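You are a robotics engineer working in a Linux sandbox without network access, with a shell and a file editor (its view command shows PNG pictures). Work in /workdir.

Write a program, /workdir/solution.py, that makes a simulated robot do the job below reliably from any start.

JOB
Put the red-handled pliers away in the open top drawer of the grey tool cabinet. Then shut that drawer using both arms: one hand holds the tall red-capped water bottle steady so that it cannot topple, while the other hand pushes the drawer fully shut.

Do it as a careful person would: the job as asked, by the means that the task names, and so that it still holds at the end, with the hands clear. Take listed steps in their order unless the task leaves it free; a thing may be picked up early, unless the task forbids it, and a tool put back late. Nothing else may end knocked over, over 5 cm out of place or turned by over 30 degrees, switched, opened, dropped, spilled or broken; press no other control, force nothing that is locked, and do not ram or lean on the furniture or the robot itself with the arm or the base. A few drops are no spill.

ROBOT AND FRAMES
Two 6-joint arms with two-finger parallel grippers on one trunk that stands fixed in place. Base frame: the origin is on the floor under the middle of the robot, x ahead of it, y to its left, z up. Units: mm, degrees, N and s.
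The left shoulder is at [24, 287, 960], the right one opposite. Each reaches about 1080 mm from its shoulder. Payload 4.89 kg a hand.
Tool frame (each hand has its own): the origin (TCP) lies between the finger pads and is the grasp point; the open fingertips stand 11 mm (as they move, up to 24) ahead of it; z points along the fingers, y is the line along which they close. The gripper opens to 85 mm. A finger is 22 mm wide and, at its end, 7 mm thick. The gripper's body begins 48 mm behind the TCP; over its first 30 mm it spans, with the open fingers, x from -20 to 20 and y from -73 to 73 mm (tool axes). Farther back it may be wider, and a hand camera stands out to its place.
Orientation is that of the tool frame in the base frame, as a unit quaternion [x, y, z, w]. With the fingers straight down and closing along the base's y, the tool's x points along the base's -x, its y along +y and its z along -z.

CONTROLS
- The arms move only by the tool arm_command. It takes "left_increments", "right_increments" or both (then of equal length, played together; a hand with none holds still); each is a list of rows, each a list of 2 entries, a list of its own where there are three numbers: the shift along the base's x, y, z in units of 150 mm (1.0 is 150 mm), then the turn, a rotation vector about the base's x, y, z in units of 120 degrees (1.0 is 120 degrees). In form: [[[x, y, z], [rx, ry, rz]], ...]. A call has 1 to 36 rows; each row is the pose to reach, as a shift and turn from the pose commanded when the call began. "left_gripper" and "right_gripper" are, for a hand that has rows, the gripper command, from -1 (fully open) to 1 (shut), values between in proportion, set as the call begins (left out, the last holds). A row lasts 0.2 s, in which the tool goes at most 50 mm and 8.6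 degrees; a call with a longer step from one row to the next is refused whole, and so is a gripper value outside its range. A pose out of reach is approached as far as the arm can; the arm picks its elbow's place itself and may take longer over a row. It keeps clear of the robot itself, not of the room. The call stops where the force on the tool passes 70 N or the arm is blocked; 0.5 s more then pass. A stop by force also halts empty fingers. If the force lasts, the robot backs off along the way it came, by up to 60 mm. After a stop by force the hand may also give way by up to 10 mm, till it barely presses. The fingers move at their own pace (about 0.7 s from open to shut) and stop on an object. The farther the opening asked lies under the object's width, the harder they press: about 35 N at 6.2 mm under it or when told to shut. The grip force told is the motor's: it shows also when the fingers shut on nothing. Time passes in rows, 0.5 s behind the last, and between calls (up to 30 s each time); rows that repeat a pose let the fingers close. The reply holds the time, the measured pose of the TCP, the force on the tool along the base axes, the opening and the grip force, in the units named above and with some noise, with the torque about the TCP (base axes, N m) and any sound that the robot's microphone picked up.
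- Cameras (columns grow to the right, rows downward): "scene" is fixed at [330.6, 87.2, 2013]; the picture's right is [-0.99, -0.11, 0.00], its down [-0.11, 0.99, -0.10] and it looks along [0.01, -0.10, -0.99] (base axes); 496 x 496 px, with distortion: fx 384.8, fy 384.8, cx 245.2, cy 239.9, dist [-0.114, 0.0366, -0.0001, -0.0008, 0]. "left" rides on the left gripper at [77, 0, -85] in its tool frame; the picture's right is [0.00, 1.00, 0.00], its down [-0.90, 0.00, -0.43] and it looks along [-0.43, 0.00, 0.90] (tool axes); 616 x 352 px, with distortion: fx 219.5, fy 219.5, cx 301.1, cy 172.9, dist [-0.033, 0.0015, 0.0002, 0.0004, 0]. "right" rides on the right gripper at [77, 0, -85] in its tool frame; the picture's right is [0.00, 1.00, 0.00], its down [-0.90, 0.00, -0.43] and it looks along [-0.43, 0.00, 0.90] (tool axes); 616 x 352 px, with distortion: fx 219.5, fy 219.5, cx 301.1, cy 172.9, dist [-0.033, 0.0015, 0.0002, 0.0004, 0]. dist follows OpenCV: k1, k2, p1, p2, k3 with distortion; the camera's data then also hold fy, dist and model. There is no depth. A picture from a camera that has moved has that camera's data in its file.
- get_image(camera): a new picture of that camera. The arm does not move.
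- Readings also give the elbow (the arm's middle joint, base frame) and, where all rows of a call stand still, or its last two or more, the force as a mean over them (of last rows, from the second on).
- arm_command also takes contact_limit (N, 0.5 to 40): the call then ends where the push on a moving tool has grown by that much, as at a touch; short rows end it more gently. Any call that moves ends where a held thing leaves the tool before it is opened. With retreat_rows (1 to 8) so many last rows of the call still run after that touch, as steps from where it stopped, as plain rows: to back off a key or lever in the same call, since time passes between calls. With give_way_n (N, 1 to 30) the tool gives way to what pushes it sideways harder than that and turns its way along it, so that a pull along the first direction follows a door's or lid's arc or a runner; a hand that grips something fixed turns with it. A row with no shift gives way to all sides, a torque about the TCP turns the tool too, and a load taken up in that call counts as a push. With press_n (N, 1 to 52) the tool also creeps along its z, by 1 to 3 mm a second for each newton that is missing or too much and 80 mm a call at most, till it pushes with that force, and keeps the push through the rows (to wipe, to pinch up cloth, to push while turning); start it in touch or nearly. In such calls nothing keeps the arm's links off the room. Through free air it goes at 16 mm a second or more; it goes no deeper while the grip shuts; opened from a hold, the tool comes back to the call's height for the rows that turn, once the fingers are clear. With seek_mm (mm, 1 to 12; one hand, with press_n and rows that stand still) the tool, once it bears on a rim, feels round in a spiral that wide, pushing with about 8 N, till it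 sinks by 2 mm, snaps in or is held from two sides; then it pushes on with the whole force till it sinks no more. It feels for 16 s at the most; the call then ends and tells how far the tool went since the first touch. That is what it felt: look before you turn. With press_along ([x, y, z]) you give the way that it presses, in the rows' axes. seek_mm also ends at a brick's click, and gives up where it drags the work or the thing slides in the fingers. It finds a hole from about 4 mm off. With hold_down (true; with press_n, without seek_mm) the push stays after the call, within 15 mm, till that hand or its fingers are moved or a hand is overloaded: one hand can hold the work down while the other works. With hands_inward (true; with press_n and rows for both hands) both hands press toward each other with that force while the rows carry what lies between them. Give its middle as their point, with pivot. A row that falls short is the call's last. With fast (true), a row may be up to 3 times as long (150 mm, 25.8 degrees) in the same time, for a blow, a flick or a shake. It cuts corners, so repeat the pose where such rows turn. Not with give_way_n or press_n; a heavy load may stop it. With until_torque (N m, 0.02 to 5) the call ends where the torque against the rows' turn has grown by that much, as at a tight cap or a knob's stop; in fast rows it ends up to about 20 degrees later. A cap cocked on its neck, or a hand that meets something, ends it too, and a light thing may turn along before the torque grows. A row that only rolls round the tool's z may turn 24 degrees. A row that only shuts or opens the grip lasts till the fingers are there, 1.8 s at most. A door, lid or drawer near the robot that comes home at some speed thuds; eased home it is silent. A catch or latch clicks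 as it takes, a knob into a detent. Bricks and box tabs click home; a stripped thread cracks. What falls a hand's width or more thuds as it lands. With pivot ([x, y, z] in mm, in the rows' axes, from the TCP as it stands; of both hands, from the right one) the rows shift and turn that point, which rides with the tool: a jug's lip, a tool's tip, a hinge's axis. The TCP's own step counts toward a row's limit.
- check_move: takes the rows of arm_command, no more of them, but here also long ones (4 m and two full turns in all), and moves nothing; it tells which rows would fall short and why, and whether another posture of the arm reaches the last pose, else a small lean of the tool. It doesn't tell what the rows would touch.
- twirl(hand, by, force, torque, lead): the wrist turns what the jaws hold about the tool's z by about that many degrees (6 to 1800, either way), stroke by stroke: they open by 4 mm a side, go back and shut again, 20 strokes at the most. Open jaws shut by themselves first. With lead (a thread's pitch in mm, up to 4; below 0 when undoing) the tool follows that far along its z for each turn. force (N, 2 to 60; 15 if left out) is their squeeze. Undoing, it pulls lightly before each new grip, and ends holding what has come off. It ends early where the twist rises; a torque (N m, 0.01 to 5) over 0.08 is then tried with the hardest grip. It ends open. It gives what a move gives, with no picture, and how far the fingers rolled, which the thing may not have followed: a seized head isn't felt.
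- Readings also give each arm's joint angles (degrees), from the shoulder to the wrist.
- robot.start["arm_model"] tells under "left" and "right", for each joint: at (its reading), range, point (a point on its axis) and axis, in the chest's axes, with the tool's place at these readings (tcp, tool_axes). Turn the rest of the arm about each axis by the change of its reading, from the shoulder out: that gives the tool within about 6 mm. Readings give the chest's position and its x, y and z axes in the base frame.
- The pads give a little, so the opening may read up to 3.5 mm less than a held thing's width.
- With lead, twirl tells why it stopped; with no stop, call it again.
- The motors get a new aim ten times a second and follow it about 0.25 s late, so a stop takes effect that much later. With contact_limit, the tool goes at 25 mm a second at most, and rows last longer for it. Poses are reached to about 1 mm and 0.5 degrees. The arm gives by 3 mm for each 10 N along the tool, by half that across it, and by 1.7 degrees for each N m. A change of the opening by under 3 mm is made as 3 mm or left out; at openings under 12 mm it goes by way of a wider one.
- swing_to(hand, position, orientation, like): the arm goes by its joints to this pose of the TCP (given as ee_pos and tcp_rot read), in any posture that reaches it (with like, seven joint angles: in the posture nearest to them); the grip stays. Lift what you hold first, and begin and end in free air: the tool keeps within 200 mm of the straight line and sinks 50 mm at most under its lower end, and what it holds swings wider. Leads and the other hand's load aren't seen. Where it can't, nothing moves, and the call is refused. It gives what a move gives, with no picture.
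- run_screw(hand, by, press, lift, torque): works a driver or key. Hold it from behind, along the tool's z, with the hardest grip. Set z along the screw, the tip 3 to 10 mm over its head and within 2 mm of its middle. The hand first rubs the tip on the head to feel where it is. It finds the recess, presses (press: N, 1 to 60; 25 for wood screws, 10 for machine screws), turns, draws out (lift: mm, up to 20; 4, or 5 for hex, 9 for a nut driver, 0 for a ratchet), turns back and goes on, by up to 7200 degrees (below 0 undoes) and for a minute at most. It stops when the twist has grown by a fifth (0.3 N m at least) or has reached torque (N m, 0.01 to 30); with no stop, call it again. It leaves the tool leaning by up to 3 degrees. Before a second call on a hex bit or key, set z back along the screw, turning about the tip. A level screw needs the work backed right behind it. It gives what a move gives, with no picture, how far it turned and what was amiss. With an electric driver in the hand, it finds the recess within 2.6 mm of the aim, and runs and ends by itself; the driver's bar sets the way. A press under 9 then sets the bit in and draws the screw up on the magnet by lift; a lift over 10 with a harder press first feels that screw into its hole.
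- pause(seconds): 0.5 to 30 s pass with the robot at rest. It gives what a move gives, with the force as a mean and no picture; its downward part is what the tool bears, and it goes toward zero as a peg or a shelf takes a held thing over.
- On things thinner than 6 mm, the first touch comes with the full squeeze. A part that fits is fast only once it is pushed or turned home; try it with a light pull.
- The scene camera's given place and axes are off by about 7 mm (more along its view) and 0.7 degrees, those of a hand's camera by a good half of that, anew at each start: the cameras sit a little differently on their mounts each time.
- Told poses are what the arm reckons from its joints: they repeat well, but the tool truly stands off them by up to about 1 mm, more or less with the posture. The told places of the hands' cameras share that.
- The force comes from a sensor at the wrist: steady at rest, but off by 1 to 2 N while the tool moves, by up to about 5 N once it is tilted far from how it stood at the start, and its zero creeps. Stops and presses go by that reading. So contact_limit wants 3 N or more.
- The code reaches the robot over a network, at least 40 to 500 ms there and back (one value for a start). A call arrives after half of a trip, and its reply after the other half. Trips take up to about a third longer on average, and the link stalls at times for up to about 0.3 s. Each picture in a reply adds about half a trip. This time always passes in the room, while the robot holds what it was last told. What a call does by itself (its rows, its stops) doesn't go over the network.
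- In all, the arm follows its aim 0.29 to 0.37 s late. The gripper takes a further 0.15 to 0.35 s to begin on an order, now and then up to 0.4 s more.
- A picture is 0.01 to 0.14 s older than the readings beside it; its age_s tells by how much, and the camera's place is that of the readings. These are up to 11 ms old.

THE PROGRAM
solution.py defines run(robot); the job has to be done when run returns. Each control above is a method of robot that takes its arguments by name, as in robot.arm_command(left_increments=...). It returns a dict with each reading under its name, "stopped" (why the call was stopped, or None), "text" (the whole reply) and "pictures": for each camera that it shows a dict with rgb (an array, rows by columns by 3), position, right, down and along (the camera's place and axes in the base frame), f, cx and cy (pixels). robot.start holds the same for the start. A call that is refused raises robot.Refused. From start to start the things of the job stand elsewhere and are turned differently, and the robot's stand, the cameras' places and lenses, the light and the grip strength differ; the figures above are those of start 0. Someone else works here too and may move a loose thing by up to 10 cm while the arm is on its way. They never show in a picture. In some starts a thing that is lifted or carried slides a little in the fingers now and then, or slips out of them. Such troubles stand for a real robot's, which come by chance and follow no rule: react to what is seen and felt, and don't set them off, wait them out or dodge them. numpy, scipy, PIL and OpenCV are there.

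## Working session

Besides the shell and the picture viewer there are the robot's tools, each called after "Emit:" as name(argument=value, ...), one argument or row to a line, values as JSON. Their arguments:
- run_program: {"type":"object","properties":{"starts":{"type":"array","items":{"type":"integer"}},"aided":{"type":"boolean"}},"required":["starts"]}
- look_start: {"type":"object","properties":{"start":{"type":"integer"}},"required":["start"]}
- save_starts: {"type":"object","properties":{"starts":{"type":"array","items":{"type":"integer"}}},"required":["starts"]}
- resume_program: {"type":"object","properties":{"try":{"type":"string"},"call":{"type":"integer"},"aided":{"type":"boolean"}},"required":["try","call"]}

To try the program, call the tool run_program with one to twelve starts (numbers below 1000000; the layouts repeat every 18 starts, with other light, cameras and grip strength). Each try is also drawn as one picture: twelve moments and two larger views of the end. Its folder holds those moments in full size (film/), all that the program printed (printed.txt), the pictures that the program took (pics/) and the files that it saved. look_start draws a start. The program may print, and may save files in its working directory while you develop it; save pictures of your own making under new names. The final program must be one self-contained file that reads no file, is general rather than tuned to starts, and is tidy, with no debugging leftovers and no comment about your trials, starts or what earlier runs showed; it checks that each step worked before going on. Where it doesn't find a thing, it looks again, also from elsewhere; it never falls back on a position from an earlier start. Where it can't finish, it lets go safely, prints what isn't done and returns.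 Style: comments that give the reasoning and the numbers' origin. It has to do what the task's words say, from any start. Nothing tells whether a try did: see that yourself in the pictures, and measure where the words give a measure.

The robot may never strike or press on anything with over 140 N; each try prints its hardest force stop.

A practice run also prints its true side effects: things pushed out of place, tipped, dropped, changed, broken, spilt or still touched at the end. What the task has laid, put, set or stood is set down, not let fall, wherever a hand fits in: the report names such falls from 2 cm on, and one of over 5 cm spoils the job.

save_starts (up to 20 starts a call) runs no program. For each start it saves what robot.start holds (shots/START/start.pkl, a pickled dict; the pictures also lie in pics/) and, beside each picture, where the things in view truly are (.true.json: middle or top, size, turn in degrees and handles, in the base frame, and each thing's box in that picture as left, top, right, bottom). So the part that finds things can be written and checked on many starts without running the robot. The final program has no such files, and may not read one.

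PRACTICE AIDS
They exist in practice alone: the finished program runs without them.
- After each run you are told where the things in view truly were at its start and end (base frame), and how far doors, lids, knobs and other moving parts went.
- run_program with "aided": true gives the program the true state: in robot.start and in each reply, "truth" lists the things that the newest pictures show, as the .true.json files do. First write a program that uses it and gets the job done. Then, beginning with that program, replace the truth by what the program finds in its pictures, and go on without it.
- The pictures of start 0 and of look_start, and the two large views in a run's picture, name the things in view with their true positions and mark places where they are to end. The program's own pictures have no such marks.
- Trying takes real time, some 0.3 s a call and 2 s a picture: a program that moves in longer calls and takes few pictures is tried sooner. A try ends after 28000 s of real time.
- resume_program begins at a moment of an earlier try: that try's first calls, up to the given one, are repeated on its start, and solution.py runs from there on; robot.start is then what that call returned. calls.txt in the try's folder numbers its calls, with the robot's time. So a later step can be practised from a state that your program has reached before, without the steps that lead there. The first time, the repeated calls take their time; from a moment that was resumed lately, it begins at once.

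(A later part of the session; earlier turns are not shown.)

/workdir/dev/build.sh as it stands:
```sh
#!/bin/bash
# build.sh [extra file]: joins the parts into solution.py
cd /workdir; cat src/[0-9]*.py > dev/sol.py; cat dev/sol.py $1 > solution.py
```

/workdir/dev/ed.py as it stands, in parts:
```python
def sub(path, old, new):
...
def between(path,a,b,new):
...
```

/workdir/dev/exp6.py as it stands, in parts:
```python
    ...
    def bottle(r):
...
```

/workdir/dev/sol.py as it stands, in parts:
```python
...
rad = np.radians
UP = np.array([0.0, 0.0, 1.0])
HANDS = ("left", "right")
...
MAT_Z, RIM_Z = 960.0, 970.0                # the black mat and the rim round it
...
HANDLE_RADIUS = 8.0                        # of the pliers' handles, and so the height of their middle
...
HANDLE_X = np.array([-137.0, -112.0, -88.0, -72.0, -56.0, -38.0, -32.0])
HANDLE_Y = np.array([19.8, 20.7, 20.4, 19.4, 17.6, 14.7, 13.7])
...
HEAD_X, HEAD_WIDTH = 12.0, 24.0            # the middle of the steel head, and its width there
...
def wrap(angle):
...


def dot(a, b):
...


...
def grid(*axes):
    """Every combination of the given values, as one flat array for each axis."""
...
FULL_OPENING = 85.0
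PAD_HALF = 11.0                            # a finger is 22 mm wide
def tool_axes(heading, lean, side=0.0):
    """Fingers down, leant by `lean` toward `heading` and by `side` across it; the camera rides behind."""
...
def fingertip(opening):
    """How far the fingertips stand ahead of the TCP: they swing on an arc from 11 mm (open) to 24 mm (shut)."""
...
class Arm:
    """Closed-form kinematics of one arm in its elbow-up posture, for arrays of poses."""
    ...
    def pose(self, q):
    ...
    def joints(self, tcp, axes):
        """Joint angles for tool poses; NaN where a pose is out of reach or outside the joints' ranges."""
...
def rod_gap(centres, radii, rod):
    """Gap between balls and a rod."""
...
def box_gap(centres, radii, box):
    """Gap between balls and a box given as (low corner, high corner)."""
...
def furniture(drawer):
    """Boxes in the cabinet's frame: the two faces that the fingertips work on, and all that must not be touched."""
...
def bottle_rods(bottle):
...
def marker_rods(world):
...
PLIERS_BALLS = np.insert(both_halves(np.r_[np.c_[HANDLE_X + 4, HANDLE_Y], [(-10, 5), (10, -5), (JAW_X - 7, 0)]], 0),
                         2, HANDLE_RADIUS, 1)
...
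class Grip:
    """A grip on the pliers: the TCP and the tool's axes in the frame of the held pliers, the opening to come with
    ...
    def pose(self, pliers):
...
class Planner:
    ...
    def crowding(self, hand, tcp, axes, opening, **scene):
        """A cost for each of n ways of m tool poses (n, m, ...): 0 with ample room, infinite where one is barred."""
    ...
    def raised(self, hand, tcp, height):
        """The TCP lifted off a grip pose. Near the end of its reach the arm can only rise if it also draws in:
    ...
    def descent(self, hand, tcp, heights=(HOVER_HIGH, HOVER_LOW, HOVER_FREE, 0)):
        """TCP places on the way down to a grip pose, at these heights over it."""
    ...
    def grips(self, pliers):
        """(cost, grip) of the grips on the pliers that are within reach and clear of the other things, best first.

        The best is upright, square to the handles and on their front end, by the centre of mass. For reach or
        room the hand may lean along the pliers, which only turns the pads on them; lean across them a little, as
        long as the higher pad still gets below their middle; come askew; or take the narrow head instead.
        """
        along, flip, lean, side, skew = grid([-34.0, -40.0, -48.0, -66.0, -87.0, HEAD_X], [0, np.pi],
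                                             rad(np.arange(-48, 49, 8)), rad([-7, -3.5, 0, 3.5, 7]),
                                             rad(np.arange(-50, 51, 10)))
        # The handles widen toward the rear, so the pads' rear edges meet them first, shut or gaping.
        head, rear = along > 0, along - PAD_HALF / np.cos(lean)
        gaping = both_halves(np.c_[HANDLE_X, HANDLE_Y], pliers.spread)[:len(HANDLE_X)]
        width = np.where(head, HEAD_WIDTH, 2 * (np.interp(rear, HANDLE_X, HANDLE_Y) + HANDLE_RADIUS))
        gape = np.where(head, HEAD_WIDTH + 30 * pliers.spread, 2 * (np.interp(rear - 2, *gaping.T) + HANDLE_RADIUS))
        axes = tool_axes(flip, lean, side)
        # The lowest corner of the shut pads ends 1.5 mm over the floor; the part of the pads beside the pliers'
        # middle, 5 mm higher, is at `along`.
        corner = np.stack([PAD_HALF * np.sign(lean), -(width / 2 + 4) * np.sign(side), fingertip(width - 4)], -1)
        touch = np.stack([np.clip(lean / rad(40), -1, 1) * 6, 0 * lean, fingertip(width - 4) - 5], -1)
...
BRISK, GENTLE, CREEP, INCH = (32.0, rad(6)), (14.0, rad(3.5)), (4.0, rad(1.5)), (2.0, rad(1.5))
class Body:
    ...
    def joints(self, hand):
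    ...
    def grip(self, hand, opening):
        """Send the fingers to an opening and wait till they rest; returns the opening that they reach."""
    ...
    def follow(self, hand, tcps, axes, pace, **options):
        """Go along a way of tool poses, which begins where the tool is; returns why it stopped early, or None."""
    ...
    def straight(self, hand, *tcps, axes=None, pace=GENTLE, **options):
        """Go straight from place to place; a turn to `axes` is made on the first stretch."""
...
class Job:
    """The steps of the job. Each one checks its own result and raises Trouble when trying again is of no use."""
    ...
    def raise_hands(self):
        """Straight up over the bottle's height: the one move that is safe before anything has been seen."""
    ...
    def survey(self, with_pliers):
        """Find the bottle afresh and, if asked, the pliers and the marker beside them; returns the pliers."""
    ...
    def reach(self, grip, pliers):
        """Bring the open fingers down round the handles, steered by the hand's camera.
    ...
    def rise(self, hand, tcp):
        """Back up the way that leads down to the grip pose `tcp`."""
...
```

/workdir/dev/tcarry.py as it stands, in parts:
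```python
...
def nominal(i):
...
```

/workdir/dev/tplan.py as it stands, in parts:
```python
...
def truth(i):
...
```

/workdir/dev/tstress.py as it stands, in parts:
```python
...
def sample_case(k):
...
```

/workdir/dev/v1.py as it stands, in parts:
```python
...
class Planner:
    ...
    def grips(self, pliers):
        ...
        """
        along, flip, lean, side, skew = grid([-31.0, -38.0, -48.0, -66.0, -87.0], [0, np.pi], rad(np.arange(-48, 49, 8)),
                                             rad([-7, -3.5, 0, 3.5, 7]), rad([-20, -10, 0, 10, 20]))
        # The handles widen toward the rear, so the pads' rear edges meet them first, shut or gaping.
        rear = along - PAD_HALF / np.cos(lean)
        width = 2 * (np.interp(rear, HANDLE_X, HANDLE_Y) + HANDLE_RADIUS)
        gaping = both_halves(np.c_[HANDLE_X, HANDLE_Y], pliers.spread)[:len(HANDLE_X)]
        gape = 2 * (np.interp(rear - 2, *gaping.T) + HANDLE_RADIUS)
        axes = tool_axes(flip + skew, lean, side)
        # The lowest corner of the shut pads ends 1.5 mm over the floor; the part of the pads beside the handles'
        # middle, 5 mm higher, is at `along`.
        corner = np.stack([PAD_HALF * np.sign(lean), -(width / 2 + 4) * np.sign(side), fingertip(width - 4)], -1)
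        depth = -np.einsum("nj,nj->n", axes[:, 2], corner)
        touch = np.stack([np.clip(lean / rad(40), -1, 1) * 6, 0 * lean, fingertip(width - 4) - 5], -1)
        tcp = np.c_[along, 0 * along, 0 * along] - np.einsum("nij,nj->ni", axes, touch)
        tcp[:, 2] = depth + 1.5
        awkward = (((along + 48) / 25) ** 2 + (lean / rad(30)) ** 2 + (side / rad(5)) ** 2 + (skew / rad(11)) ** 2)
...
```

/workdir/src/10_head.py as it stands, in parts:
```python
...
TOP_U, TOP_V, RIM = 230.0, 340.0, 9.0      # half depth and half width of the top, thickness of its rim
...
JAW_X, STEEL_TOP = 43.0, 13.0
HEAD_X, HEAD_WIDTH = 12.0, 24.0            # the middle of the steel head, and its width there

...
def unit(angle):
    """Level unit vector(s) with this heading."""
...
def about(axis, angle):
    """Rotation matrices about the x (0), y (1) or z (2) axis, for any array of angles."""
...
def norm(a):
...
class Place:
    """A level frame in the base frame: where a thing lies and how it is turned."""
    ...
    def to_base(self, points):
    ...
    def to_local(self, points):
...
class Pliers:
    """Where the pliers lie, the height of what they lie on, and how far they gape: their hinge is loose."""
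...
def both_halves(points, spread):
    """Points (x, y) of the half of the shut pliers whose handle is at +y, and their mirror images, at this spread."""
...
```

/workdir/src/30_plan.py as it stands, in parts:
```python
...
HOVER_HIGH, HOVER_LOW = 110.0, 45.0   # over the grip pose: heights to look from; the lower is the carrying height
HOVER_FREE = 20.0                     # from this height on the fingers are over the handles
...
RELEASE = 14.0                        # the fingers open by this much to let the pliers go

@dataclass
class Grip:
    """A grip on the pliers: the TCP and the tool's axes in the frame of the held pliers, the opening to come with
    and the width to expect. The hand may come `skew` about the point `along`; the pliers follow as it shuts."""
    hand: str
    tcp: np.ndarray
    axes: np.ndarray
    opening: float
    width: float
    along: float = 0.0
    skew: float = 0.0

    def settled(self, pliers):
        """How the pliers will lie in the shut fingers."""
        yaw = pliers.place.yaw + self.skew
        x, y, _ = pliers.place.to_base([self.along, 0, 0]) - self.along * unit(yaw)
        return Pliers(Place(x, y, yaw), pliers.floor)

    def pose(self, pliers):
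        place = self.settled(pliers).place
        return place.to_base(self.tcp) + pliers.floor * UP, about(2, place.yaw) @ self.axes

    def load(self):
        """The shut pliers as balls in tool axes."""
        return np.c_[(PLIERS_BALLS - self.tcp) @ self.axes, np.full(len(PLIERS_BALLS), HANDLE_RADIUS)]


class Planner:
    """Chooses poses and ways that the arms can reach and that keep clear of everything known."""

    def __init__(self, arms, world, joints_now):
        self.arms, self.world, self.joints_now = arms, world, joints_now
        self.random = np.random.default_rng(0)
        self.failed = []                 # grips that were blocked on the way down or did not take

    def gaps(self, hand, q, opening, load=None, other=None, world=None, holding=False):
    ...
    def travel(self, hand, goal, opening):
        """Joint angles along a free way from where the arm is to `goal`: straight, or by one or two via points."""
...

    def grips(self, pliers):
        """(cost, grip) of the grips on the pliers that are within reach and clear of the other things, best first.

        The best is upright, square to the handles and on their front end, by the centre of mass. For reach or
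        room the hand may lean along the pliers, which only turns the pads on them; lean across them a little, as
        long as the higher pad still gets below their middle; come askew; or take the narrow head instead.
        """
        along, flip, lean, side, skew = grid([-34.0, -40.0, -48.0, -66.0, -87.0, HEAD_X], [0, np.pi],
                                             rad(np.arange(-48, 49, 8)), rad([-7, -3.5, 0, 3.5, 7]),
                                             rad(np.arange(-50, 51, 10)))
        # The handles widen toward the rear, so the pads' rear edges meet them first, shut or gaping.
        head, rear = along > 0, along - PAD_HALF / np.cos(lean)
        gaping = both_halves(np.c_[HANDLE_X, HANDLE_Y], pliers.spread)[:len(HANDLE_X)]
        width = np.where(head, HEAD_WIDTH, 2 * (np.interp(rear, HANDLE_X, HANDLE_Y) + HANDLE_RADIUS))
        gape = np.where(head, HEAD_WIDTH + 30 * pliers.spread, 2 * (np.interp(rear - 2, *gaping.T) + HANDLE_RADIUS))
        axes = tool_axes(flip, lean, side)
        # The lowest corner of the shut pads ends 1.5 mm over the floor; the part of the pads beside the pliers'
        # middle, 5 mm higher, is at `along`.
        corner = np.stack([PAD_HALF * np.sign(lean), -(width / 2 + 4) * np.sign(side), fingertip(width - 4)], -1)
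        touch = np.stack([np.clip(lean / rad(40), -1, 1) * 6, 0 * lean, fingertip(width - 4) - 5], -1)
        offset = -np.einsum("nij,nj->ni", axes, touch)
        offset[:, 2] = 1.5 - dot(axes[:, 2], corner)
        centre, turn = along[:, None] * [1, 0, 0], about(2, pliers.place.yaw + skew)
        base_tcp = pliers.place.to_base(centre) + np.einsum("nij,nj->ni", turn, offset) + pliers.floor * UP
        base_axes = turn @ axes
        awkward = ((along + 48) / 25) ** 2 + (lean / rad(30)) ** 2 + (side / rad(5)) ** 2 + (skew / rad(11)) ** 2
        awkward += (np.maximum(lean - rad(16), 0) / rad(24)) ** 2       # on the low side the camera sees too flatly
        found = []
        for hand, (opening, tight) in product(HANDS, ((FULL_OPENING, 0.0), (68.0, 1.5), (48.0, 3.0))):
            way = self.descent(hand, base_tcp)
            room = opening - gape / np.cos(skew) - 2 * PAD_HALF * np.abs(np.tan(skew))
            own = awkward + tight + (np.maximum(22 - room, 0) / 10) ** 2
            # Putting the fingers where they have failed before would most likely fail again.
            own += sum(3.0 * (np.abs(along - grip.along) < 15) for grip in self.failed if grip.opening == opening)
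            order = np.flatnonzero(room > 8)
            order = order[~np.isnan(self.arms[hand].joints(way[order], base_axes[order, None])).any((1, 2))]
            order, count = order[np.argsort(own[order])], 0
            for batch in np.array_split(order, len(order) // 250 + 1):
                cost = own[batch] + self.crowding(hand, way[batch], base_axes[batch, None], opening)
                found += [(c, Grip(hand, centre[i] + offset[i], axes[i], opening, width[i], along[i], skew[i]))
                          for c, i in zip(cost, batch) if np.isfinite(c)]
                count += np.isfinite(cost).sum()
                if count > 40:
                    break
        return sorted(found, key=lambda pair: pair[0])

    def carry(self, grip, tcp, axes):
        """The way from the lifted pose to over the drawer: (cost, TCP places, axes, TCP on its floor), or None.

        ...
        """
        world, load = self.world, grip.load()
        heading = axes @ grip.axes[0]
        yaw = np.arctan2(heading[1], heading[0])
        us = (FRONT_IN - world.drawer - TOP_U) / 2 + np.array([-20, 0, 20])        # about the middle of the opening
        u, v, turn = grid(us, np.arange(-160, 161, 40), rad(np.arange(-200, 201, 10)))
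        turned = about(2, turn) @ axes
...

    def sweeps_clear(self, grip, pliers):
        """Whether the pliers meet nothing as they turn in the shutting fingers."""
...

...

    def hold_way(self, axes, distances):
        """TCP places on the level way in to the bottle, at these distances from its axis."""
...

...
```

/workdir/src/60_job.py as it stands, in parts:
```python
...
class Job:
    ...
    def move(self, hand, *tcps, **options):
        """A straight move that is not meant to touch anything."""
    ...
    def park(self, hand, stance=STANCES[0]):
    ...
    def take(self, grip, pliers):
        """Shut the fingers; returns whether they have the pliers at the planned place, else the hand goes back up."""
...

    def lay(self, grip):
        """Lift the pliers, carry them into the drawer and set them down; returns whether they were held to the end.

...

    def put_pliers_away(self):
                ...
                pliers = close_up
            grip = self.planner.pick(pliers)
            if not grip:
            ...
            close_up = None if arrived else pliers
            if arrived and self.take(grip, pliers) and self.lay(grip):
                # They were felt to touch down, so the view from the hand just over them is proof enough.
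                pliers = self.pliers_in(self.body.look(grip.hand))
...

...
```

View /tmp/a.png

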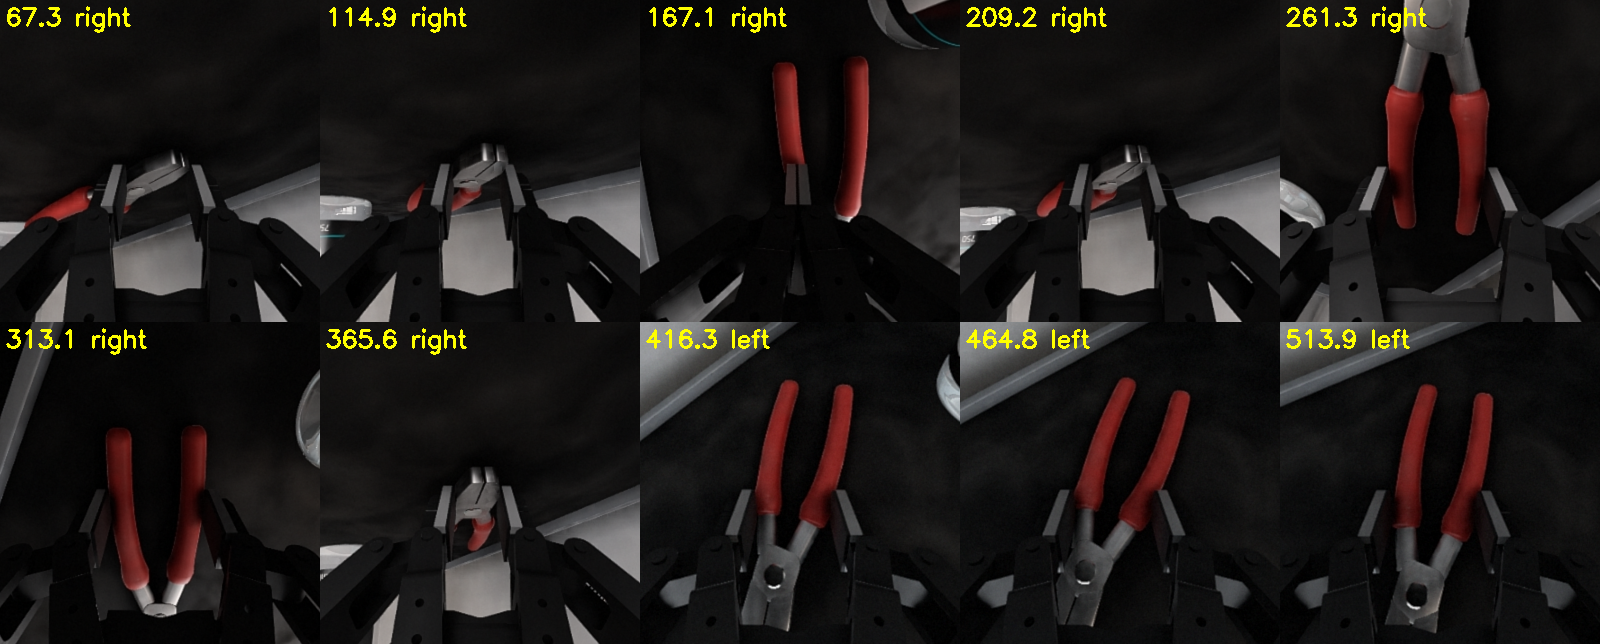

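```bash
cd /workdir && cat > dev/exp8.py <<'E'


SPECS=[(-48,0,0,0),(-48,0,0,10),(-48,0,0,20),(-48,0,0,35),(-48,40,0,0),(-48,40,0,10),(-48,40,0,20),(-40,48,3.5,20),(-48,-40,0,0),(-48,-40,0,20),
       (-34,0,0,0),(-40,0,0,0),(-66,0,0,0),(-87,0,0,0),(12,0,0,0),(-66,48,0,0),(-48,0,7,0),(-48,48,7,0),(-48,0,0,0)]
def make_grip(hand,pliers,along,flip,lean,side,skew,opening=85.):
    head, rear = along > 0, along - PAD_HALF / np.cos(lean)
    width = HEAD_WIDTH if head else 2 * (np.interp(rear, HANDLE_X, HANDLE_Y) + HANDLE_RADIUS)
    axes = tool_axes(flip, lean, side)
    corner = np.array([PAD_HALF * np.sign(lean), -(width / 2 + 4) * np.sign(side), fingertip(width - 4)])
    touch = np.array([np.clip(lean / rad(40), -1, 1) * 6, 0, fingertip(width - 4) - 5])
    offset = -axes@touch; offset[2] = 1.5 - dot(axes[2], corner)
    return Grip(hand, np.array([along,0,0]) + offset, axes, opening, width, along, skew)
def run(robot):
    job=Job(robot); job.raise_hands(); body=job.body; P=job.planner
    pl=job.survey(with_pliers=True); home=pl.place
    def T(hand):
        r=robot.get_image(camera=hand)
        for t in r['truth']:
            if t['name']=='pliers':
                tcp,ax=body.pose(hand); c=np.array(t['centre'])-tcp
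                yaw=(t['yaw']-np.degrees(np.arctan2(ax[1,1],ax[0,1]))-90+90)%180-90
                return f"w{body.width(hand):.1f} yaw{yaw:.0f} tilt{t['tilt']} dz{c[2]:.0f}"
        return f"w{body.width(hand):.1f} unseen"
    for along,lean,side,skew in SPECS:
        best=None
        for hand,flip,sg in product(HANDS,(0,np.pi),(1,-1)):
            g=make_grip(hand,pl,along,flip,rad(lean),rad(side),sg*rad(skew)); tcp,ax=g.pose(pl)
            c=P.crowding(hand,P.descent(hand,tcp)[None],ax[None,None],85)[0]+abs(wrap(pl.place.yaw+sg*rad(skew)-home.yaw))*0.1
            if np.isfinite(c) and (not best or c<best[0]): best=(c,g)
        if not best: print(along,lean,side,skew,'no room'); continue
        g=best[1]; hand=g.hand
        ok,p2=job.reach(g,pl)
        if not ok: print(along,lean,side,skew,'not reached'); pl=job.survey(with_pliers=True); continue
        out=[T(hand)]; body.grip(hand,0); out.append(T(hand)); gf=body.readings[hand+'_grip_force']
        at=body.pose(hand)[0]
        s=body.straight(hand,*P.descent(hand,at,[20,45])); out.append(T(hand))
        if not s:
            up=body.pose(hand)[0]; d=0.5*(job.world.cabinet.at(up[2])-up)*0.3
            s=body.straight(hand,up+d) or body.straight(hand,up) or body.straight(hand,up+d) or body.straight(hand,up); out.append(T(hand))
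        if not s:
            body.straight(hand,P.raised(hand,at,20)); body.straight(hand,at-5*UP,pace=CREEP,contact_limit=9)
        body.grip(hand,min(85,g.width+25)); job.rise(hand,at)
        print(along,lean,side,skew,hand,'gf',gf,' | '.join(out),'LOST' if s else '')
        pl=job.survey(with_pliers=True)
        if pl.floor!=MAT_Z: break
E
dev/build.sh dev/exp8.py
```

```text
(no output)
```

Emit:
run_program(
  starts=[2027,2035],
  aided=true,
)

```text
start 2027: the program ran to its end; ended at 927 s after 540 calls; force stops 0; side effects: none; picture: runs/031_start2027/film.png
truly, at the start (base frame, mm): pliers middle [587.0, 207.0, 968.0], turned -107.0 degrees; top tool cabinet drawer inside top [426.0, 0.0, 852.0], turned -90.0 degrees; deionized water bottle middle [750.0, -279.0, 1081.0], turned 42.0 degrees; top tool cabinet drawer middle [336.0, 0.0, 872.0], slid to 250.0 (shut 0.0, open 375.0); lid middle [750.0, -279.0, 1195.0], turned 42.0 degrees
truly, at the end (base frame, mm): pliers middle [651.0, 243.0, 968.0], turned -105.0 degrees; top tool cabinet drawer inside top [426.0, 0.0, 852.0], turned -90.0 degrees; deionized water bottle middle [750.0, -279.0, 1081.0], turned 42.0 degrees; top tool cabinet drawer middle [336.0, 0.0, 872.0], slid to 250.0 (shut 0.0, open 375.0); lid middle [750.0, -279.0, 1195.0], turned 42.0 degrees
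truly, parts that move: top tool cabinet drawer slides from 0 (shut) to 375 (open) mm: 250 at the start, 250 to 250 on the way, 250 at the end
-48 0 0 0 not reached
-48 0 0 10 left gf 29.2 w85.3 yaw-10 tilt1 dz-14 | w50.3 yaw-6 tilt1 dz-15 | w50.3 yaw-6 tilt1 dz-15 | w50.3 yaw-6 tilt1 dz-15 
-48 0 0 20 left gf 28.5 w85.3 yaw-22 tilt1 dz-14 | w51.7 yaw-11 tilt1 dz-16 | w51.3 yaw-9 tilt1 dz-16 | w51.3 yaw-9 tilt1 dz-16 
-48 0 0 35 left gf 27.9 w85.3 yaw-37 tilt1 dz-13 | w53.0 yaw-18 tilt1 dz-16 | w52.0 yaw-15 tilt1 dz-16 | w52.0 yaw-15 tilt1 dz-16 
-48 40 0 0 left gf 28.8 w84.7 yaw2 tilt1 dz-16 | w49.3 yaw2 tilt1 dz-16 | w49.3 yaw2 tilt1 dz-16 | w49.3 yaw2 tilt1 dz-17 
-48 40 0 10 right gf 27.0 w85.3 yaw10 tilt1 dz-16 | w50.7 yaw8 tilt1 dz-17 | w50.0 yaw8 tilt1 dz-18 | w50.0 yaw8 tilt1 dz-18 
-48 40 0 20 right gf 27.4 w85.3 yaw22 tilt1 dz-16 | w54.1 yaw18 tilt1 dz-18 | w50.3 yaw14 tilt4 dz-21 | w50.3 yaw14 tilt4 dz-21 
-40 48 3.5 20 left gf 28.1 w85.3 yaw-18 tilt1 dz-17 | w50.3 yaw-19 tilt1 dz-18 | w49.0 yaw-17 tilt3 dz-20 | w49.0 yaw-17 tilt3 dz-19 
-48 -40 0 0 left gf 28.5 w85.3 yaw1 tilt1 dz-16 | w49.3 yaw1 tilt1 dz-17 | w49.3 yaw1 tilt1 dz-17 | w49.3 yaw1 tilt1 dz-17 
-48 -40 0 20 right gf 28.7 w85.3 yaw-19 tilt1 dz-16 | w51.7 yaw-16 tilt1 dz-18 | w50.3 yaw-14 tilt4 dz-18 | w50.3 yaw-14 tilt4 dz-19 
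-34 0 0 0 left gf 27.9 w85.3 yaw-0 tilt1 dz-14 | w47.9 yaw-0 tilt1 dz-14 | w47.9 yaw-0 tilt1 dz-14 | w47.9 yaw-0 tilt1 dz-15 
-40 0 0 0 left gf 27.9 w85.3 yaw0 tilt1 dz-15 | w49.0 yaw-0 tilt1 dz-15 | w49.0 yaw-0 tilt1 dz-16 | w49.0 yaw-0 tilt1 dz-15 
-66 0 0 0 left gf 28.7 w85.3 yaw-0 tilt1 dz-14 | w53.7 yaw-0 tilt1 dz-14 | w53.7 yaw-0 tilt1 dz-15 | w53.7 yaw-0 tilt0 dz-15 
-87 0 0 0 left gf 28.8 w85.3 yaw-1 tilt1 dz-13 | w55.1 yaw-1 tilt1 dz-14 | w55.1 yaw-1 tilt1 dz-14 | w55.1 yaw-1 tilt1 dz-13 
12 0 0 0 left gf 29.0 w85.3 yaw-3 tilt1 dz-17 | w24.8 yaw-1 tilt1 dz-18 | w24.8 yaw-1 tilt19 dz-38 | w24.8 yaw-1 tilt19 dz-39 
-66 48 0 0 left gf 28.9 w85.3 yaw1 tilt1 dz-15 | w52.7 yaw1 tilt1 dz-15 | w52.7 yaw1 tilt1 dz-16 | w52.7 yaw1 tilt0 dz-16 
-48 0 7 0 left gf 28.4 w85.3 yaw-0 tilt1 dz-18 | w49.6 yaw-0 tilt1 dz-18 | w49.6 yaw-0 tilt1 dz-18 | w49.6 yaw-0 tilt1 dz-18 
-48 48 7 0 left gf 28.9 w85.3 yaw-0 tilt1 dz-19 | w47.6 yaw-0 tilt1 dz-20 | w47.6 yaw-0 tilt1 dz-20 | w47.6 yaw-0 tilt1 dz-20 
-48 0 0 0 left gf 28.4 w85.3 yaw-0 tilt1 dz-14 | w50.0 yaw-0 tilt1 dz-14 | w50.0 yaw-0 tilt1 dz-15 | w50.0 yaw-0 tilt1 dz-15

start 2035: the program ran to its end; ended at 920 s after 511 calls; force stops 0; side effects: none; picture: runs/031_start2035/film.png
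truly, at the start (base frame, mm): pliers middle [612.0, 295.0, 968.0], turned -29.0 degrees; top tool cabinet drawer inside top [476.0, 50.0, 852.0], turned -90.0 degrees; deionized water bottle middle [645.0, -245.0, 1081.0], turned 170.0 degrees; top tool cabinet drawer middle [386.0, 50.0, 872.0], slid to 250.0 (shut 0.0, open 375.0); lid middle [645.0, -245.0, 1195.0], turned 170.0 degrees
truly, at the end (base frame, mm): pliers middle [643.0, 209.0, 968.0], turned 18.0 degrees; top tool cabinet drawer inside top [476.0, 50.0, 852.0], turned -90.0 degrees; deionized water bottle middle [645.0, -245.0, 1081.0], turned 170.0 degrees; top tool cabinet drawer middle [386.0, 50.0, 872.0], slid to 250.0 (shut 0.0, open 375.0); lid middle [645.0, -245.0, 1195.0], turned 170.0 degrees
truly, parts that move: top tool cabinet drawer slides from 0 (shut) to 375 (open) mm: 250 at the start, 250 to 250 on the way, 250 at the end; second tool cabinet drawer slides from 0 (shut) to 375 (open) mm: 0 at the start, 0 to 0 on the way, 0 at the end; third tool cabinet drawer slides from 0 (shut) to 375 (open) mm: 0 at the start, 0 to 0 on the way, 0 at the end; fourth tool cabinet drawer slides from 0 (shut) to 375 (open) mm: 0 at the start, 0 to 0 on the way, 0 at the end
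-48 0 0 0 left gf 41.3 w85.3 yaw0 tilt1 dz-14 | w49.9 yaw0 tilt1 dz-14 | w49.9 yaw0 tilt1 dz-15 | w49.9 yaw0 tilt1 dz-14 
-48 0 0 10 not reached
-48 0 0 20 left gf 31.6 w85.3 yaw33 tilt1 dz-16 | w0.0 yaw28 tilt1 dz-31 | w0.0 yaw27 tilt1 dz-75 | w0.0 yaw27 tilt1 dz-76 
-48 0 0 35 left gf 39.7 w85.3 yaw35 tilt1 dz-13 | w52.8 yaw19 tilt1 dz-15 | w52.5 yaw18 tilt1 dz-16 | w52.5 yaw18 tilt1 dz-16 
-48 40 0 0 left gf 41.8 w85.3 yaw1 tilt1 dz-16 | w49.1 yaw1 tilt1 dz-16 | w49.1 yaw1 tilt1 dz-17 | w49.1 yaw1 tilt1 dz-17 
-48 40 0 10 left gf 40.7 w85.3 yaw-10 tilt1 dz-16 | w52.0 yaw-9 tilt1 dz-17 | w50.7 yaw-8 tilt1 dz-17 | w50.7 yaw-7 tilt1 dz-17 
-48 40 0 20 left gf 41.2 w84.8 yaw-19 tilt1 dz-16 | w52.0 yaw-16 tilt2 dz-17 | w50.4 yaw-14 tilt4 dz-19 | w50.4 yaw-14 tilt4 dz-18 
-40 48 3.5 20 left gf 40.6 w85.3 yaw-20 tilt1 dz-17 | w50.7 yaw-18 tilt1 dz-18 | w50.7 yaw-18 tilt1 dz-17 | w50.7 yaw-18 tilt1 dz-18 
-48 -40 0 0 left gf 41.6 w85.3 yaw-0 tilt1 dz-16 | w48.9 yaw-0 tilt1 dz-16 | w48.9 yaw-0 tilt1 dz-17 | w48.9 yaw-0 tilt1 dz-17 
-48 -40 0 20 left gf 37.9 w85.3 yaw20 tilt1 dz-16 | w52.0 yaw17 tilt1 dz-17 | w50.4 yaw15 tilt3 dz-19 | w50.4 yaw15 tilt3 dz-19 
-34 0 0 0 left gf 39.2 w85.3 yaw-1 tilt1 dz-14 | w48.1 yaw-2 tilt1 dz-15 | w48.1 yaw-2 tilt1 dz-15 | w48.1 yaw-2 tilt1 dz-15 
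-40 0 0 0 left gf 40.1 w85.3 yaw-1 tilt1 dz-15 | w48.9 yaw-1 tilt1 dz-15 | w48.9 yaw-1 tilt1 dz-16 | w48.9 yaw-1 tilt1 dz-15 
-66 0 0 0 left gf 40.9 w85.3 yaw-0 tilt1 dz-13 | w53.6 yaw-0 tilt1 dz-13 | w53.6 yaw-0 tilt1 dz-14 | w53.6 yaw-0 tilt1 dz-14 
-87 0 0 0 left gf 41.0 w85.3 yaw-1 tilt1 dz-13 | w55.1 yaw-0 tilt1 dz-14 | w55.1 yaw-0 tilt1 dz-13 | w55.1 yaw-0 tilt1 dz-13 
12 0 0 0 left gf 42.3 w82.7 yaw-2 tilt1 dz-16 | w24.7 yaw-2 tilt1 dz-16 | w24.7 yaw-2 tilt1 dz-17 | w24.7 yaw-2 tilt1 dz-17 
-66 48 0 0 left gf 41.9 w85.3 yaw0 tilt1 dz-15 | w52.5 yaw-1 tilt1 dz-16 | w52.5 yaw-1 tilt1 dz-16 | w52.5 yaw-1 tilt1 dz-16 
-48 0 7 0 left gf 40.6 w85.3 yaw-0 tilt1 dz-18 | w49.1 yaw-1 tilt1 dz-18 | w49.1 yaw-1 tilt1 dz-18 | w49.1 yaw-1 tilt1 dz-18 
-48 48 7 0 no room
-48 0 0 0 left gf 41.8 w85.3 yaw-1 tilt1 dz-13 | w49.7 yaw-1 tilt1 dz-14 | w49.7 yaw-1 tilt1 dz-14 | w49.7 yaw-1 tilt1 dz-14
```

```bash
cd /workdir/dev && ./build.sh && cp sol.py sol_v4.py && python3 - <<'E'
s=open('sol.py').read()
s=s.replace("grid([-34.0, -40.0, -48.0, -66.0, -87.0, HEAD_X]","grid([-34.0, -40.0, -48.0, -66.0, -87.0]").replace("rad(np.arange(-50, 51, 10)))\n        # The handles","[0.0])\n        # The handles")
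open('sol.py','w').write(s)
E
diff sol.py sol_v4.py; python3 tcarry.py "[-i-1 for i in range(18)]" | cut -d'(' -f1; python3 tcarry.py "list(range(180))" | awk '/NO|LOST/{printf "%s(%d)%s ",$1,$1%18,$2; next}{print}'; ./build.sh
```

```text
482c482
<         along, flip, lean, side, skew = grid([-34.0, -40.0, -48.0, -66.0, -87.0], [0, np.pi],
---
>         along, flip, lean, side, skew = grid([-34.0, -40.0, -48.0, -66.0, -87.0, HEAD_X], [0, np.pi],
484c484
<                                              [0.0])
---
>                                              rad(np.arange(-50, 51, 10)))
-1 ok 0.7 left 0 0 -48 205 176 0 
-2 ok 2.4 left 0 0 -48 433 300 0 
-3 NOGRIP 0.04142662600000002
-4 NOGRIP 0.0824321010000002
-5 ok 0.7 left 24 0 -48 81 86 0 
-6 ok 0.2 left 48 0 -66 163 69 0 
-7 ok 0.6 right 0 0 -48 58 72 0 
-8 ok 0.6 left 32 0 -34 150 139 0 
-9 ok 6.9 right 8 0 -48 59 42 55 
-10 ok 2.0 left 0 0 -48 206 186 0 
-11 ok 2.5 left 16 0 -48 68 59 0 
-12 ok 1.7 left 0 0 -48 373 361 0 
-13 ok 1.0 left 0 0 -48 128 100 0 
-14 ok 1.9 right 40 0 -40 43 22 0 
-15 ok 0.8 left 32 0 -48 169 169 0 
-16 ok 0.5 left 0 0 -48 235 209 0 
-17 ok 0.8 left 16 0 -48 122 130 0 
-18 ok 1.5 left 0 0 -87 180 101 0 
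18 16 t max/mean 6.9 1.3846588181666668
carry gap<20 0 <30 1 arch>5 1 arch>30 1 mean lean 13.5 skew 0.0
7(7)NOGRIP 21(3)NOGRIP 39(3)NOGRIP 41(5)NOGRIP 56(2)NOGRIP 57(3)NOGRIP 59(5)NOGRIP 61(7)NOGRIP 68(14)NOGRIP 86(14)NOGRIP 94(4)NOGRIP 95(5)NOGRIP 104(14)NOGRIP 113(5)NOGRIP 124(16)NOGRIP 149(5)NOGRIP 167(5)NOGRIP 169(7)NOGRIP 180 162 t max/mean 7.7 1.1941137854222226
carry gap<20 5 <30 10 arch>5 12 arch>30 12 mean lean 12.802469135802468 skew 0.0
```

```bash
cd /workdir/dev && python3 - <<'E'
from ed import *
between('30_plan.py','@dataclass\nclass Grip:','class Planner:','''@dataclass
class Grip:
    """A grip on the pliers: the TCP and the tool's axes in the pliers' frame, the opening to come with and the
    width to expect. The pads meet them at `along`, turned by `skew`. Only a firm grip is trusted to carry them."""
    hand: str
    tcp: np.ndarray
    axes: np.ndarray
    opening: float
    width: float
    along: float
    skew: float
    firm: bool

    def pose(self, pliers):
        return pliers.place.to_base(self.tcp) + pliers.floor * UP, about(2, pliers.place.yaw) @ self.axes

    def turned(self):
        """The pliers' balls at the farthest that the shutting fingers turn them: by 0.6 of the skew, as measured."""
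        pivot = np.array([self.along, 0, 0])
        return (PLIERS_BALLS - pivot) @ about(2, 0.6 * self.skew).T + pivot

    def load(self):
        """The shut pliers as balls in tool axes, wherever they may be in the fingers."""
        balls = np.r_[PLIERS_BALLS, self.turned()] if self.skew else PLIERS_BALLS
        return np.insert((balls - self.tcp) @ self.axes, 3, HANDLE_RADIUS, 1)

    def yaw(self, axes):
        """The heading of the held pliers, for these tool axes."""
        x, y, _ = axes @ self.axes[0]
        return np.arctan2(y, x)


''')
between('30_plan.py','    def grips(self, pliers):','        # The handles widen toward','''    def grips(self, pliers, firm):
        """(cost, grip) of the grips on the pliers that are within reach and clear of the other things, best first.

        The best is upright, square to the handles and on their front end, by the centre of mass. For reach or
        room the hand may lean along the pliers, which only turns the pads on them, and lean across them a little,
        as long as the higher pad still gets below their middle. Unless the grip has to be `firm`, it may also come
        askew, or take the handles' rear or the narrow head; the pliers may tip or slide in such a grip.
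        """
        along, flip, lean, side, skew = grid([-34.0, -40.0, BALANCE_X, -66.0] + ([] if firm else [-87.0, HEAD_X]),
                                             [0, np.pi], rad(np.arange(-48, 49, 8)), rad([-7, -3.5, 0, 3.5, 7]),
                                             [0.0] if firm else rad(np.arange(-50, 51, 10)))
''')
sub('30_plan.py','axes = tool_axes(flip, lean, side)','axes = tool_axes(flip + skew, lean, side)')
between('30_plan.py','        offset = -np.einsum("nij,nj->ni", axes, touch)','        awkward += (np.maximum(lean','''        tcp = along[:, None] * [1, 0, 0] - np.einsum("nij,nj->ni", axes, touch)
        tcp[:, 2] = 1.5 - dot(axes[:, 2], corner)
        base_tcp, base_axes = pliers.place.to_base(tcp) + pliers.floor * UP, about(2, pliers.place.yaw) @ axes
        awkward = ((along - BALANCE_X) / 25) ** 2 + (lean / rad(30)) ** 2 + (side / rad(5)) ** 2 + (skew / rad(11)) ** 2
''')
sub('30_plan.py','Grip(hand, centre[i] + offset[i], axes[i], opening, width[i], along[i], skew[i]))','Grip(hand, tcp[i], axes[i], opening, width[i], along[i], skew[i], firm))')
sub('30_plan.py','''        world, load = self.world, grip.load()
        heading = axes @ grip.axes[0]
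        yaw = np.arctan2(heading[1], heading[0])
''','''        world, load, yaw = self.world, grip.load(), grip.yaw(axes)
''')
between('30_plan.py','    def sweeps_clear(','    def hold_way(','''    def drag(self, grip, tcp, axes):
        """The way over the mat from the grip pose to where the hand can come straight down on the handles:
        (cost, TCP places, axes), or None."""
        hand = grip.hand
        u, v, turn = grid(np.arange(-120, 121, 40), np.arange(-240, 241, 40), rad(np.arange(-60, 61, 20)))
        ends = self.world.cabinet.to_base(np.c_[u, v, 0 * u + MAT_Z + grip.tcp[2]])
        part = np.linspace(0, 1, 10)[:, None]
        way, way_axes = tcp + part * (ends[:, None] - tcp), about(2, turn[:, None] * part[:, 0]) @ axes
        upright = np.array([BALANCE_X, 0, 1.5 + fingertip(grip.width)])
        again = self.descent(hand, ends + way_axes[:, -1] @ ((upright - grip.tcp) @ grip.axes))
        headings = grip.yaw(axes) + turn[:, None]
        cost = norm(ends - tcp) / 200 + np.abs(turn) / 2
        cost += 2 * np.minimum(*(self.crowding(hand, again, tool_axes(headings + flip, 0.0), FULL_OPENING)
                                 for flip in (0, np.pi)))
        # The first pose is left out: the pliers may lie closer to something than any way may pass.
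        best = np.argsort(cost)[:min(100, np.isfinite(cost).sum())]
        cost = cost[best] + self.crowding(hand, way[best, 1:], way_axes[best, 1:], grip.width + RELEASE, load=grip.load())
        if not np.isfinite(cost).any():
            return None
        return cost.min(), way[best[np.argmin(cost)]], way_axes[best[np.argmin(cost)]]

    def sweeps_clear(self, grip, pliers):
        """Whether the pliers meet nothing as they turn in the shutting fingers."""
        world, points = self.world, pliers.place.to_base(grip.turned()) + pliers.floor * UP
        gaps = [box_gap(world.cabinet.to_local(points), HANDLE_RADIUS, box) for box in furniture(world.drawer)[1]]
        gaps += [rod_gap(points, HANDLE_RADIUS, rod) for rod in bottle_rods(world.bottle) + marker_rods(world)]
        return grip.skew == 0 or np.min(gaps) > 2

    def pick(self, pliers, firm):
        """The grip that is best together with the move that follows it, a carry or else a drag; or None."""
        tried, best, least = [], None, np.inf
        for cost, grip in self.grips(pliers, firm):
            if cost + 1 > least or len(tried) == 12:          # a short, straight move with ample room costs 1
                break
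            tcp, axes = grip.pose(pliers)
            # Grips of one hand with much the same axes fare alike on that move.
            alike = any(hand == grip.hand and np.trace(other.T @ axes) > 2.93 for hand, other in tried)
            if not alike and self.sweeps_clear(grip, pliers):
                tried.append((grip.hand, axes))
                lifted = self.raised(grip.hand, tcp, HOVER_LOW)
                plan = self.carry(grip, lifted, axes) if firm else self.drag(grip, tcp, axes)
                if plan and cost + plan[0] < least:
                    best, least = grip, cost + plan[0]
        return best

''')
sub('10_head.py','HEAD_X, HEAD_WIDTH = 12.0, 24.0 ','BALANCE_X = -48.0                          # here the pads lie wholly on the sleeves, next to the centre of mass\nHEAD_X, HEAD_WIDTH = 12.0, 24.0 ')
sub('60_job.py','''    def lay(self, grip):''','''    def drag(self, grip):
        """Draw the pliers to a place where they can be gripped firmly, and let go of them."""
        hand, body = grip.hand, self.body
        plan = self.planner.drag(grip, *body.pose(hand))
        if plan:
            _, way, axes = plan
            way[1:-1] += 3 * UP                               # so that the fingertips do not scrape the mat
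            body.follow(hand, way, axes, GENTLE)
        body.grip(hand, grip.width + RELEASE)
        self.move(hand, *self.planner.descent(hand, body.pose(hand)[0], [HOVER_FREE, HOVER_LOW]))

    def lay(self, grip):''')
sub('60_job.py','grip = self.planner.pick(pliers)','grip = self.planner.pick(pliers, firm=True) or self.planner.pick(pliers, firm=False)')
sub('60_job.py','''            if arrived and self.take(grip, pliers) and self.lay(grip):
''','''            if not arrived or not self.take(grip, pliers):
                continue
            if not grip.firm:
                self.drag(grip)
            elif self.lay(grip):
''')
E
./build.sh; cat > tdrag.py <<'E'
import sys,time,os
os.environ['OMP_NUM_THREADS']='1'
from tstress import *
from tcarry import nominal
def close_case(k):
    """pliers put anywhere near the bottle, up to touching"""
    i=k%18; r=np.random.default_rng(k); s,w,pl=truth(i)
    for _ in range(5000):
        c=w.bottle.at(0)+r.uniform(60,150)*unit(r.uniform(0,7)); yaw=r.uniform(0,7); c=c+47*unit(yaw)
        P=Pliers(Place(c[0],c[1],yaw),MAT_Z,rad(r.choice([0,0,15,28])))
        pts=both_halves(np.r_[np.c_[HANDLE_X,HANDLE_Y],[(0,5),(20,-5),(40,0)]],P.spread); pts=P.place.to_base(np.c_[pts,0*pts[:,0]+968])
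        if (np.abs(w.cabinet.to_local(pts)[:,:2])>(TOP_U-20,TOP_V-20)).any() or norm(pts-w.bottle.at(968)).min()<38+8+2: continue
        if norm(c-pl.to_base([0,0,0]))>170: continue
        e=w.marker.to_base([[-58,0,969],[58,0,969]])
        if rod_gap(pts,8,(e[0],e[1],10)).min()<3: continue
        return s,w,P
    return nominal(i)
def one(k):
    s,w,pl=nominal(-k-1) if k<0 else close_case(k) if k>=1000 else sample_case(k); arms={h:Arm(h,s) for h in HANDS}; Q=park(arms); P=Planner(arms,w,lambda h:Q[h])
    log=[]; tmax=0
    for n in range(4):
        t=time.process_time(); g=P.pick(pl,True) or P.pick(pl,False); tmax=max(tmax,time.process_time()-t)
        if not g: return k,'NOGRIP' if not P.grips(pl,False) else 'NOMOVE',round(tmax,1),log
        tcp,ax=g.pose(pl)
        try: P.travel(g.hand,arms[g.hand].joints(P.raised(g.hand,tcp,HOVER_HIGH),ax),g.opening)
        except Trouble: return k,'NOWAY',round(tmax,1),log
        z=g.axes[:,2]; d=(g.hand,int(g.along),int(np.degrees(np.arcsin(np.hypot(z[0],z[1])))),int(np.degrees(g.skew)))
        if g.firm:
            c=P.carry(g,P.raised(g.hand,tcp,HOVER_LOW),ax); log.append(d+('carry',round(float(c[0]),1) if c else None))
            return k,'ok',round(tmax,1),log
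        c,way,wa=P.drag(g,tcp,ax); log.append(d+('drag',int(norm(way[-1]-way[0])),round(float(c),1)))
        o=way[-1]+wa[-1]@((np.zeros(3)-g.tcp)@g.axes); pl=Pliers(Place(o[0],o[1],g.yaw(wa[-1])+0.3*g.skew),MAT_Z,0.)
    return k,'LOOP',round(tmax,1),log
if __name__=='__main__':
    ks=eval(sys.argv[1])
    with Pool(2) as p: R=p.map(one,ks,1)
    for r in R:
        if r[1]!='ok' or (len(r[3])>1 and len(sys.argv)>2) or len(r[3])>2: print(r[0],r[0]%18,*r[1:])
    print(len(R),'ok',sum(r[1]=='ok' for r in R),'with drag',sum(r[1]=='ok' and len(r[3])>1 for r in R),'t max/mean',max(r[2] for r in R),np.mean([r[2] for r in R]))
E
python3 tdrag.py "[-i-1 for i in range(18)]" v; python3 tdrag.py "list(range(180))" v
```

```text
-3 15 ok 0.6 [('left', -48, 40, -10, 'drag', 114, 0.9), ('left', -48, 0, 0, 'carry', 0.8)]
-4 14 ok 0.9 [('left', -48, 48, 20, 'drag', 225, 1.6), ('right', -48, 0, 0, 'carry', 1.0)]
18 ok 18 with drag 2 t max/mean 5.7 1.227777777777778
7 7 ok 5.3 [('right', 12, 40, 10, 'drag', 261, 4.0), ('right', -48, 8, 0, 'carry', 4.0)]
21 3 ok 0.7 [('right', -40, 17, 20, 'drag', 174, 2.2), ('left', -48, 0, 0, 'carry', 0.8)]
38 2 ok 0.8 [('left', -48, 32, 10, 'drag', 108, 0.6), ('left', -48, 0, 0, 'carry', 1.1)]
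39 3 ok 0.9 [('left', -40, 48, -29, 'drag', 277, 1.9), ('left', -48, 0, 0, 'carry', 0.9)]
41 5 NOGRIP 0.0 []
50 14 ok 1.5 [('right', -66, 48, -10, 'drag', 309, 5.0), ('right', -48, 8, 0, 'carry', 1.2)]
56 2 ok 0.5 [('left', -34, 32, -10, 'drag', 120, 0.8), ('left', -48, 0, 0, 'carry', 0.8)]
57 3 ok 0.6 [('right', -34, 17, 10, 'drag', 148, 1.5), ('left', -48, 0, 0, 'carry', 0.8)]
59 5 NOMOVE 0.9 []
61 7 ok 6.9 [('right', -34, 32, 10, 'drag', 167, 4.6), ('right', -48, 8, 0, 'carry', 4.5)]
68 14 NOGRIP 0.0 []
86 14 NOMOVE 0.2 []
94 4 NOMOVE 0.7 []
95 5 ok 6.6 [('right', -34, 48, 20, 'drag', 260, 2.5), ('right', -48, 16, 0, 'carry', 4.2)]
104 14 ok 0.4 [('left', -66, 48, -20, 'drag', 225, 6.4), ('right', -48, 8, 0, 'carry', 0.8)]
113 5 ok 6.7 [('right', 12, 40, 40, 'drag', 283, 7.1), ('right', -34, 0, 0, 'carry', None)]
124 16 ok 0.8 [('right', -48, 17, 10, 'drag', 111, 2.5), ('right', -48, 0, 0, 'carry', 0.9)]
149 5 ok 6.2 [('right', 12, 40, 10, 'drag', 364, 3.3), ('right', -48, 0, 0, 'carry', 3.9)]
167 5 ok 6.2 [('right', -40, 48, 10, 'drag', 239, 3.3), ('right', -48, 0, 0, 'carry', 5.9)]
169 7 ok 5.3 [('right', -34, 32, 29, 'drag', 199, 5.5), ('right', -40, 8, 0, 'carry', 3.9)]
180 ok 175 with drag 15 t max/mean 6.9 1.3744444444444446
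```

```bash
cd /workdir/dev && cat > /tmp/dbg.py <<'E'
import sys; sys.path.insert(0,'/workdir/dev')
from tdrag import *
np.set_printoptions(precision=0,suppress=True,linewidth=160)
for k in map(int,sys.argv[1:]):
    s,w,pl=close_case(k) if k>=1000 else sample_case(k); arms={h:Arm(h,s) for h in HANDS}; Q=park(arms); P=Planner(arms,w,lambda h:Q[h])
    G=P.grips(pl,False); L=w.cabinet.to_local
    print(k,'pliers',L(pl.place.to_base([-48,0,0])),'yaw',round(np.degrees(wrap(pl.place.yaw-w.cabinet.yaw))),'spread',round(np.degrees(pl.spread)),'bottle',L(w.bottle.at(0)),'marker',L(w.marker.at(0)),'bases',L(arms['left'].base),L(arms['right'].base),len(G),'sweep ok',sum(P.sweeps_clear(g,pl) for c,g in G))
    for c,g in G[:2]:
        tcp,ax=g.pose(pl); q=arms[g.hand].joints(tcp,ax)
        print('   ',round(c,1),g.hand,g.along,round(np.degrees(g.skew)),np.degrees(q),P.gaps(g.hand,q[None],g.width+14,load=g.load()),P.gaps(g.hand,q[None],g.width+14))
E
python3 /tmp/dbg.py 59 86 94; python3 tdrag.py "list(range(1000,1144))"
```

```text
59 pliers [-63. 184.   0.] yaw -93 spread 0 bottle [-123. -100.    0.] marker [ 21. 110.   0.] bases [-1040.  -110.   960.] [-446. -704.  960.] 131 sweep ok 131
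    11.7 left -34.0 -30 [  28.   70.   24.  136.  117. -149.] [[-0. 31. 48. 39. 48.]] [[ 6. 31. 48. 39. 48.]]
    11.8 left -40.0 -30 [  27.   70.   23.  135.  116. -149.] [[ 0. 31. 53. 38. 48.]] [[ 6. 31. 53. 38. 48.]]
86 pliers [ 22. 183.   0.] yaw 97 spread 0 bottle [  38. -109.    0.] marker [141. 170.   0.] bases [-990. -110.  960.] [-396. -704.  960.] 2 sweep ok 2
    35.9 right 12.0 -50 [ 17.  67.  30. 144. 104.   8.] [[-0. 10. 13. 71. 70.]] [[ 5. 10. 13. 91. 70.]]
    36.3 right 12.0 -50 [ 18.  68.  28. 142. 106.   6.] [[ 0. 10. 22. 71. 63.]] [[ 4. 10. 22. 92. 63.]]
94 pliers [-79. 212.   0.] yaw -60 spread 0 bottle [-16.  26.   0.] marker [ -9. 260.   0.] bases [-989.  -60.  960.] [-395. -654.  960.] 418 sweep ok 418
    3.4 left -48.0 10 [10. 65. 23. 96. 51. 97.] [[-0. 28. 68. 25. 95.]] [[  6.  35. 135.  25.  95.]]
    3.5 left -40.0 10 [11. 65. 22. 96. 51. 98.] [[ 0. 28. 68. 22. 95.]] [[  6.  35. 127.  22.  95.]]
1010 2 NOGRIP 0.3 []
1012 4 NOGRIP 0.1 []
1029 3 NOMOVE 0.9 []
1040 14 NOGRIP 0.1 []
1048 4 NOMOVE 0.2 []
1061 17 NOMOVE 2.5 []
1064 2 NOMOVE 1.3 []
1067 5 NOMOVE 0.2 []
1069 7 NOMOVE 0.4 []
1084 4 NOMOVE 1.2 []
1094 14 NOMOVE 0.4 []
1101 3 NOGRIP 0.1 []
1103 5 NOMOVE 4.0 []
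1108 10 NOMOVE 0.2 []
1112 14 NOMOVE 1.3 []
1123 7 NOMOVE 0.7 []
1138 4 NOGRIP 0.1 []
1139 5 NOMOVE 0.2 []
144 ok 126 with drag 29 t max/mean 12.6 2.5243055555555554
```

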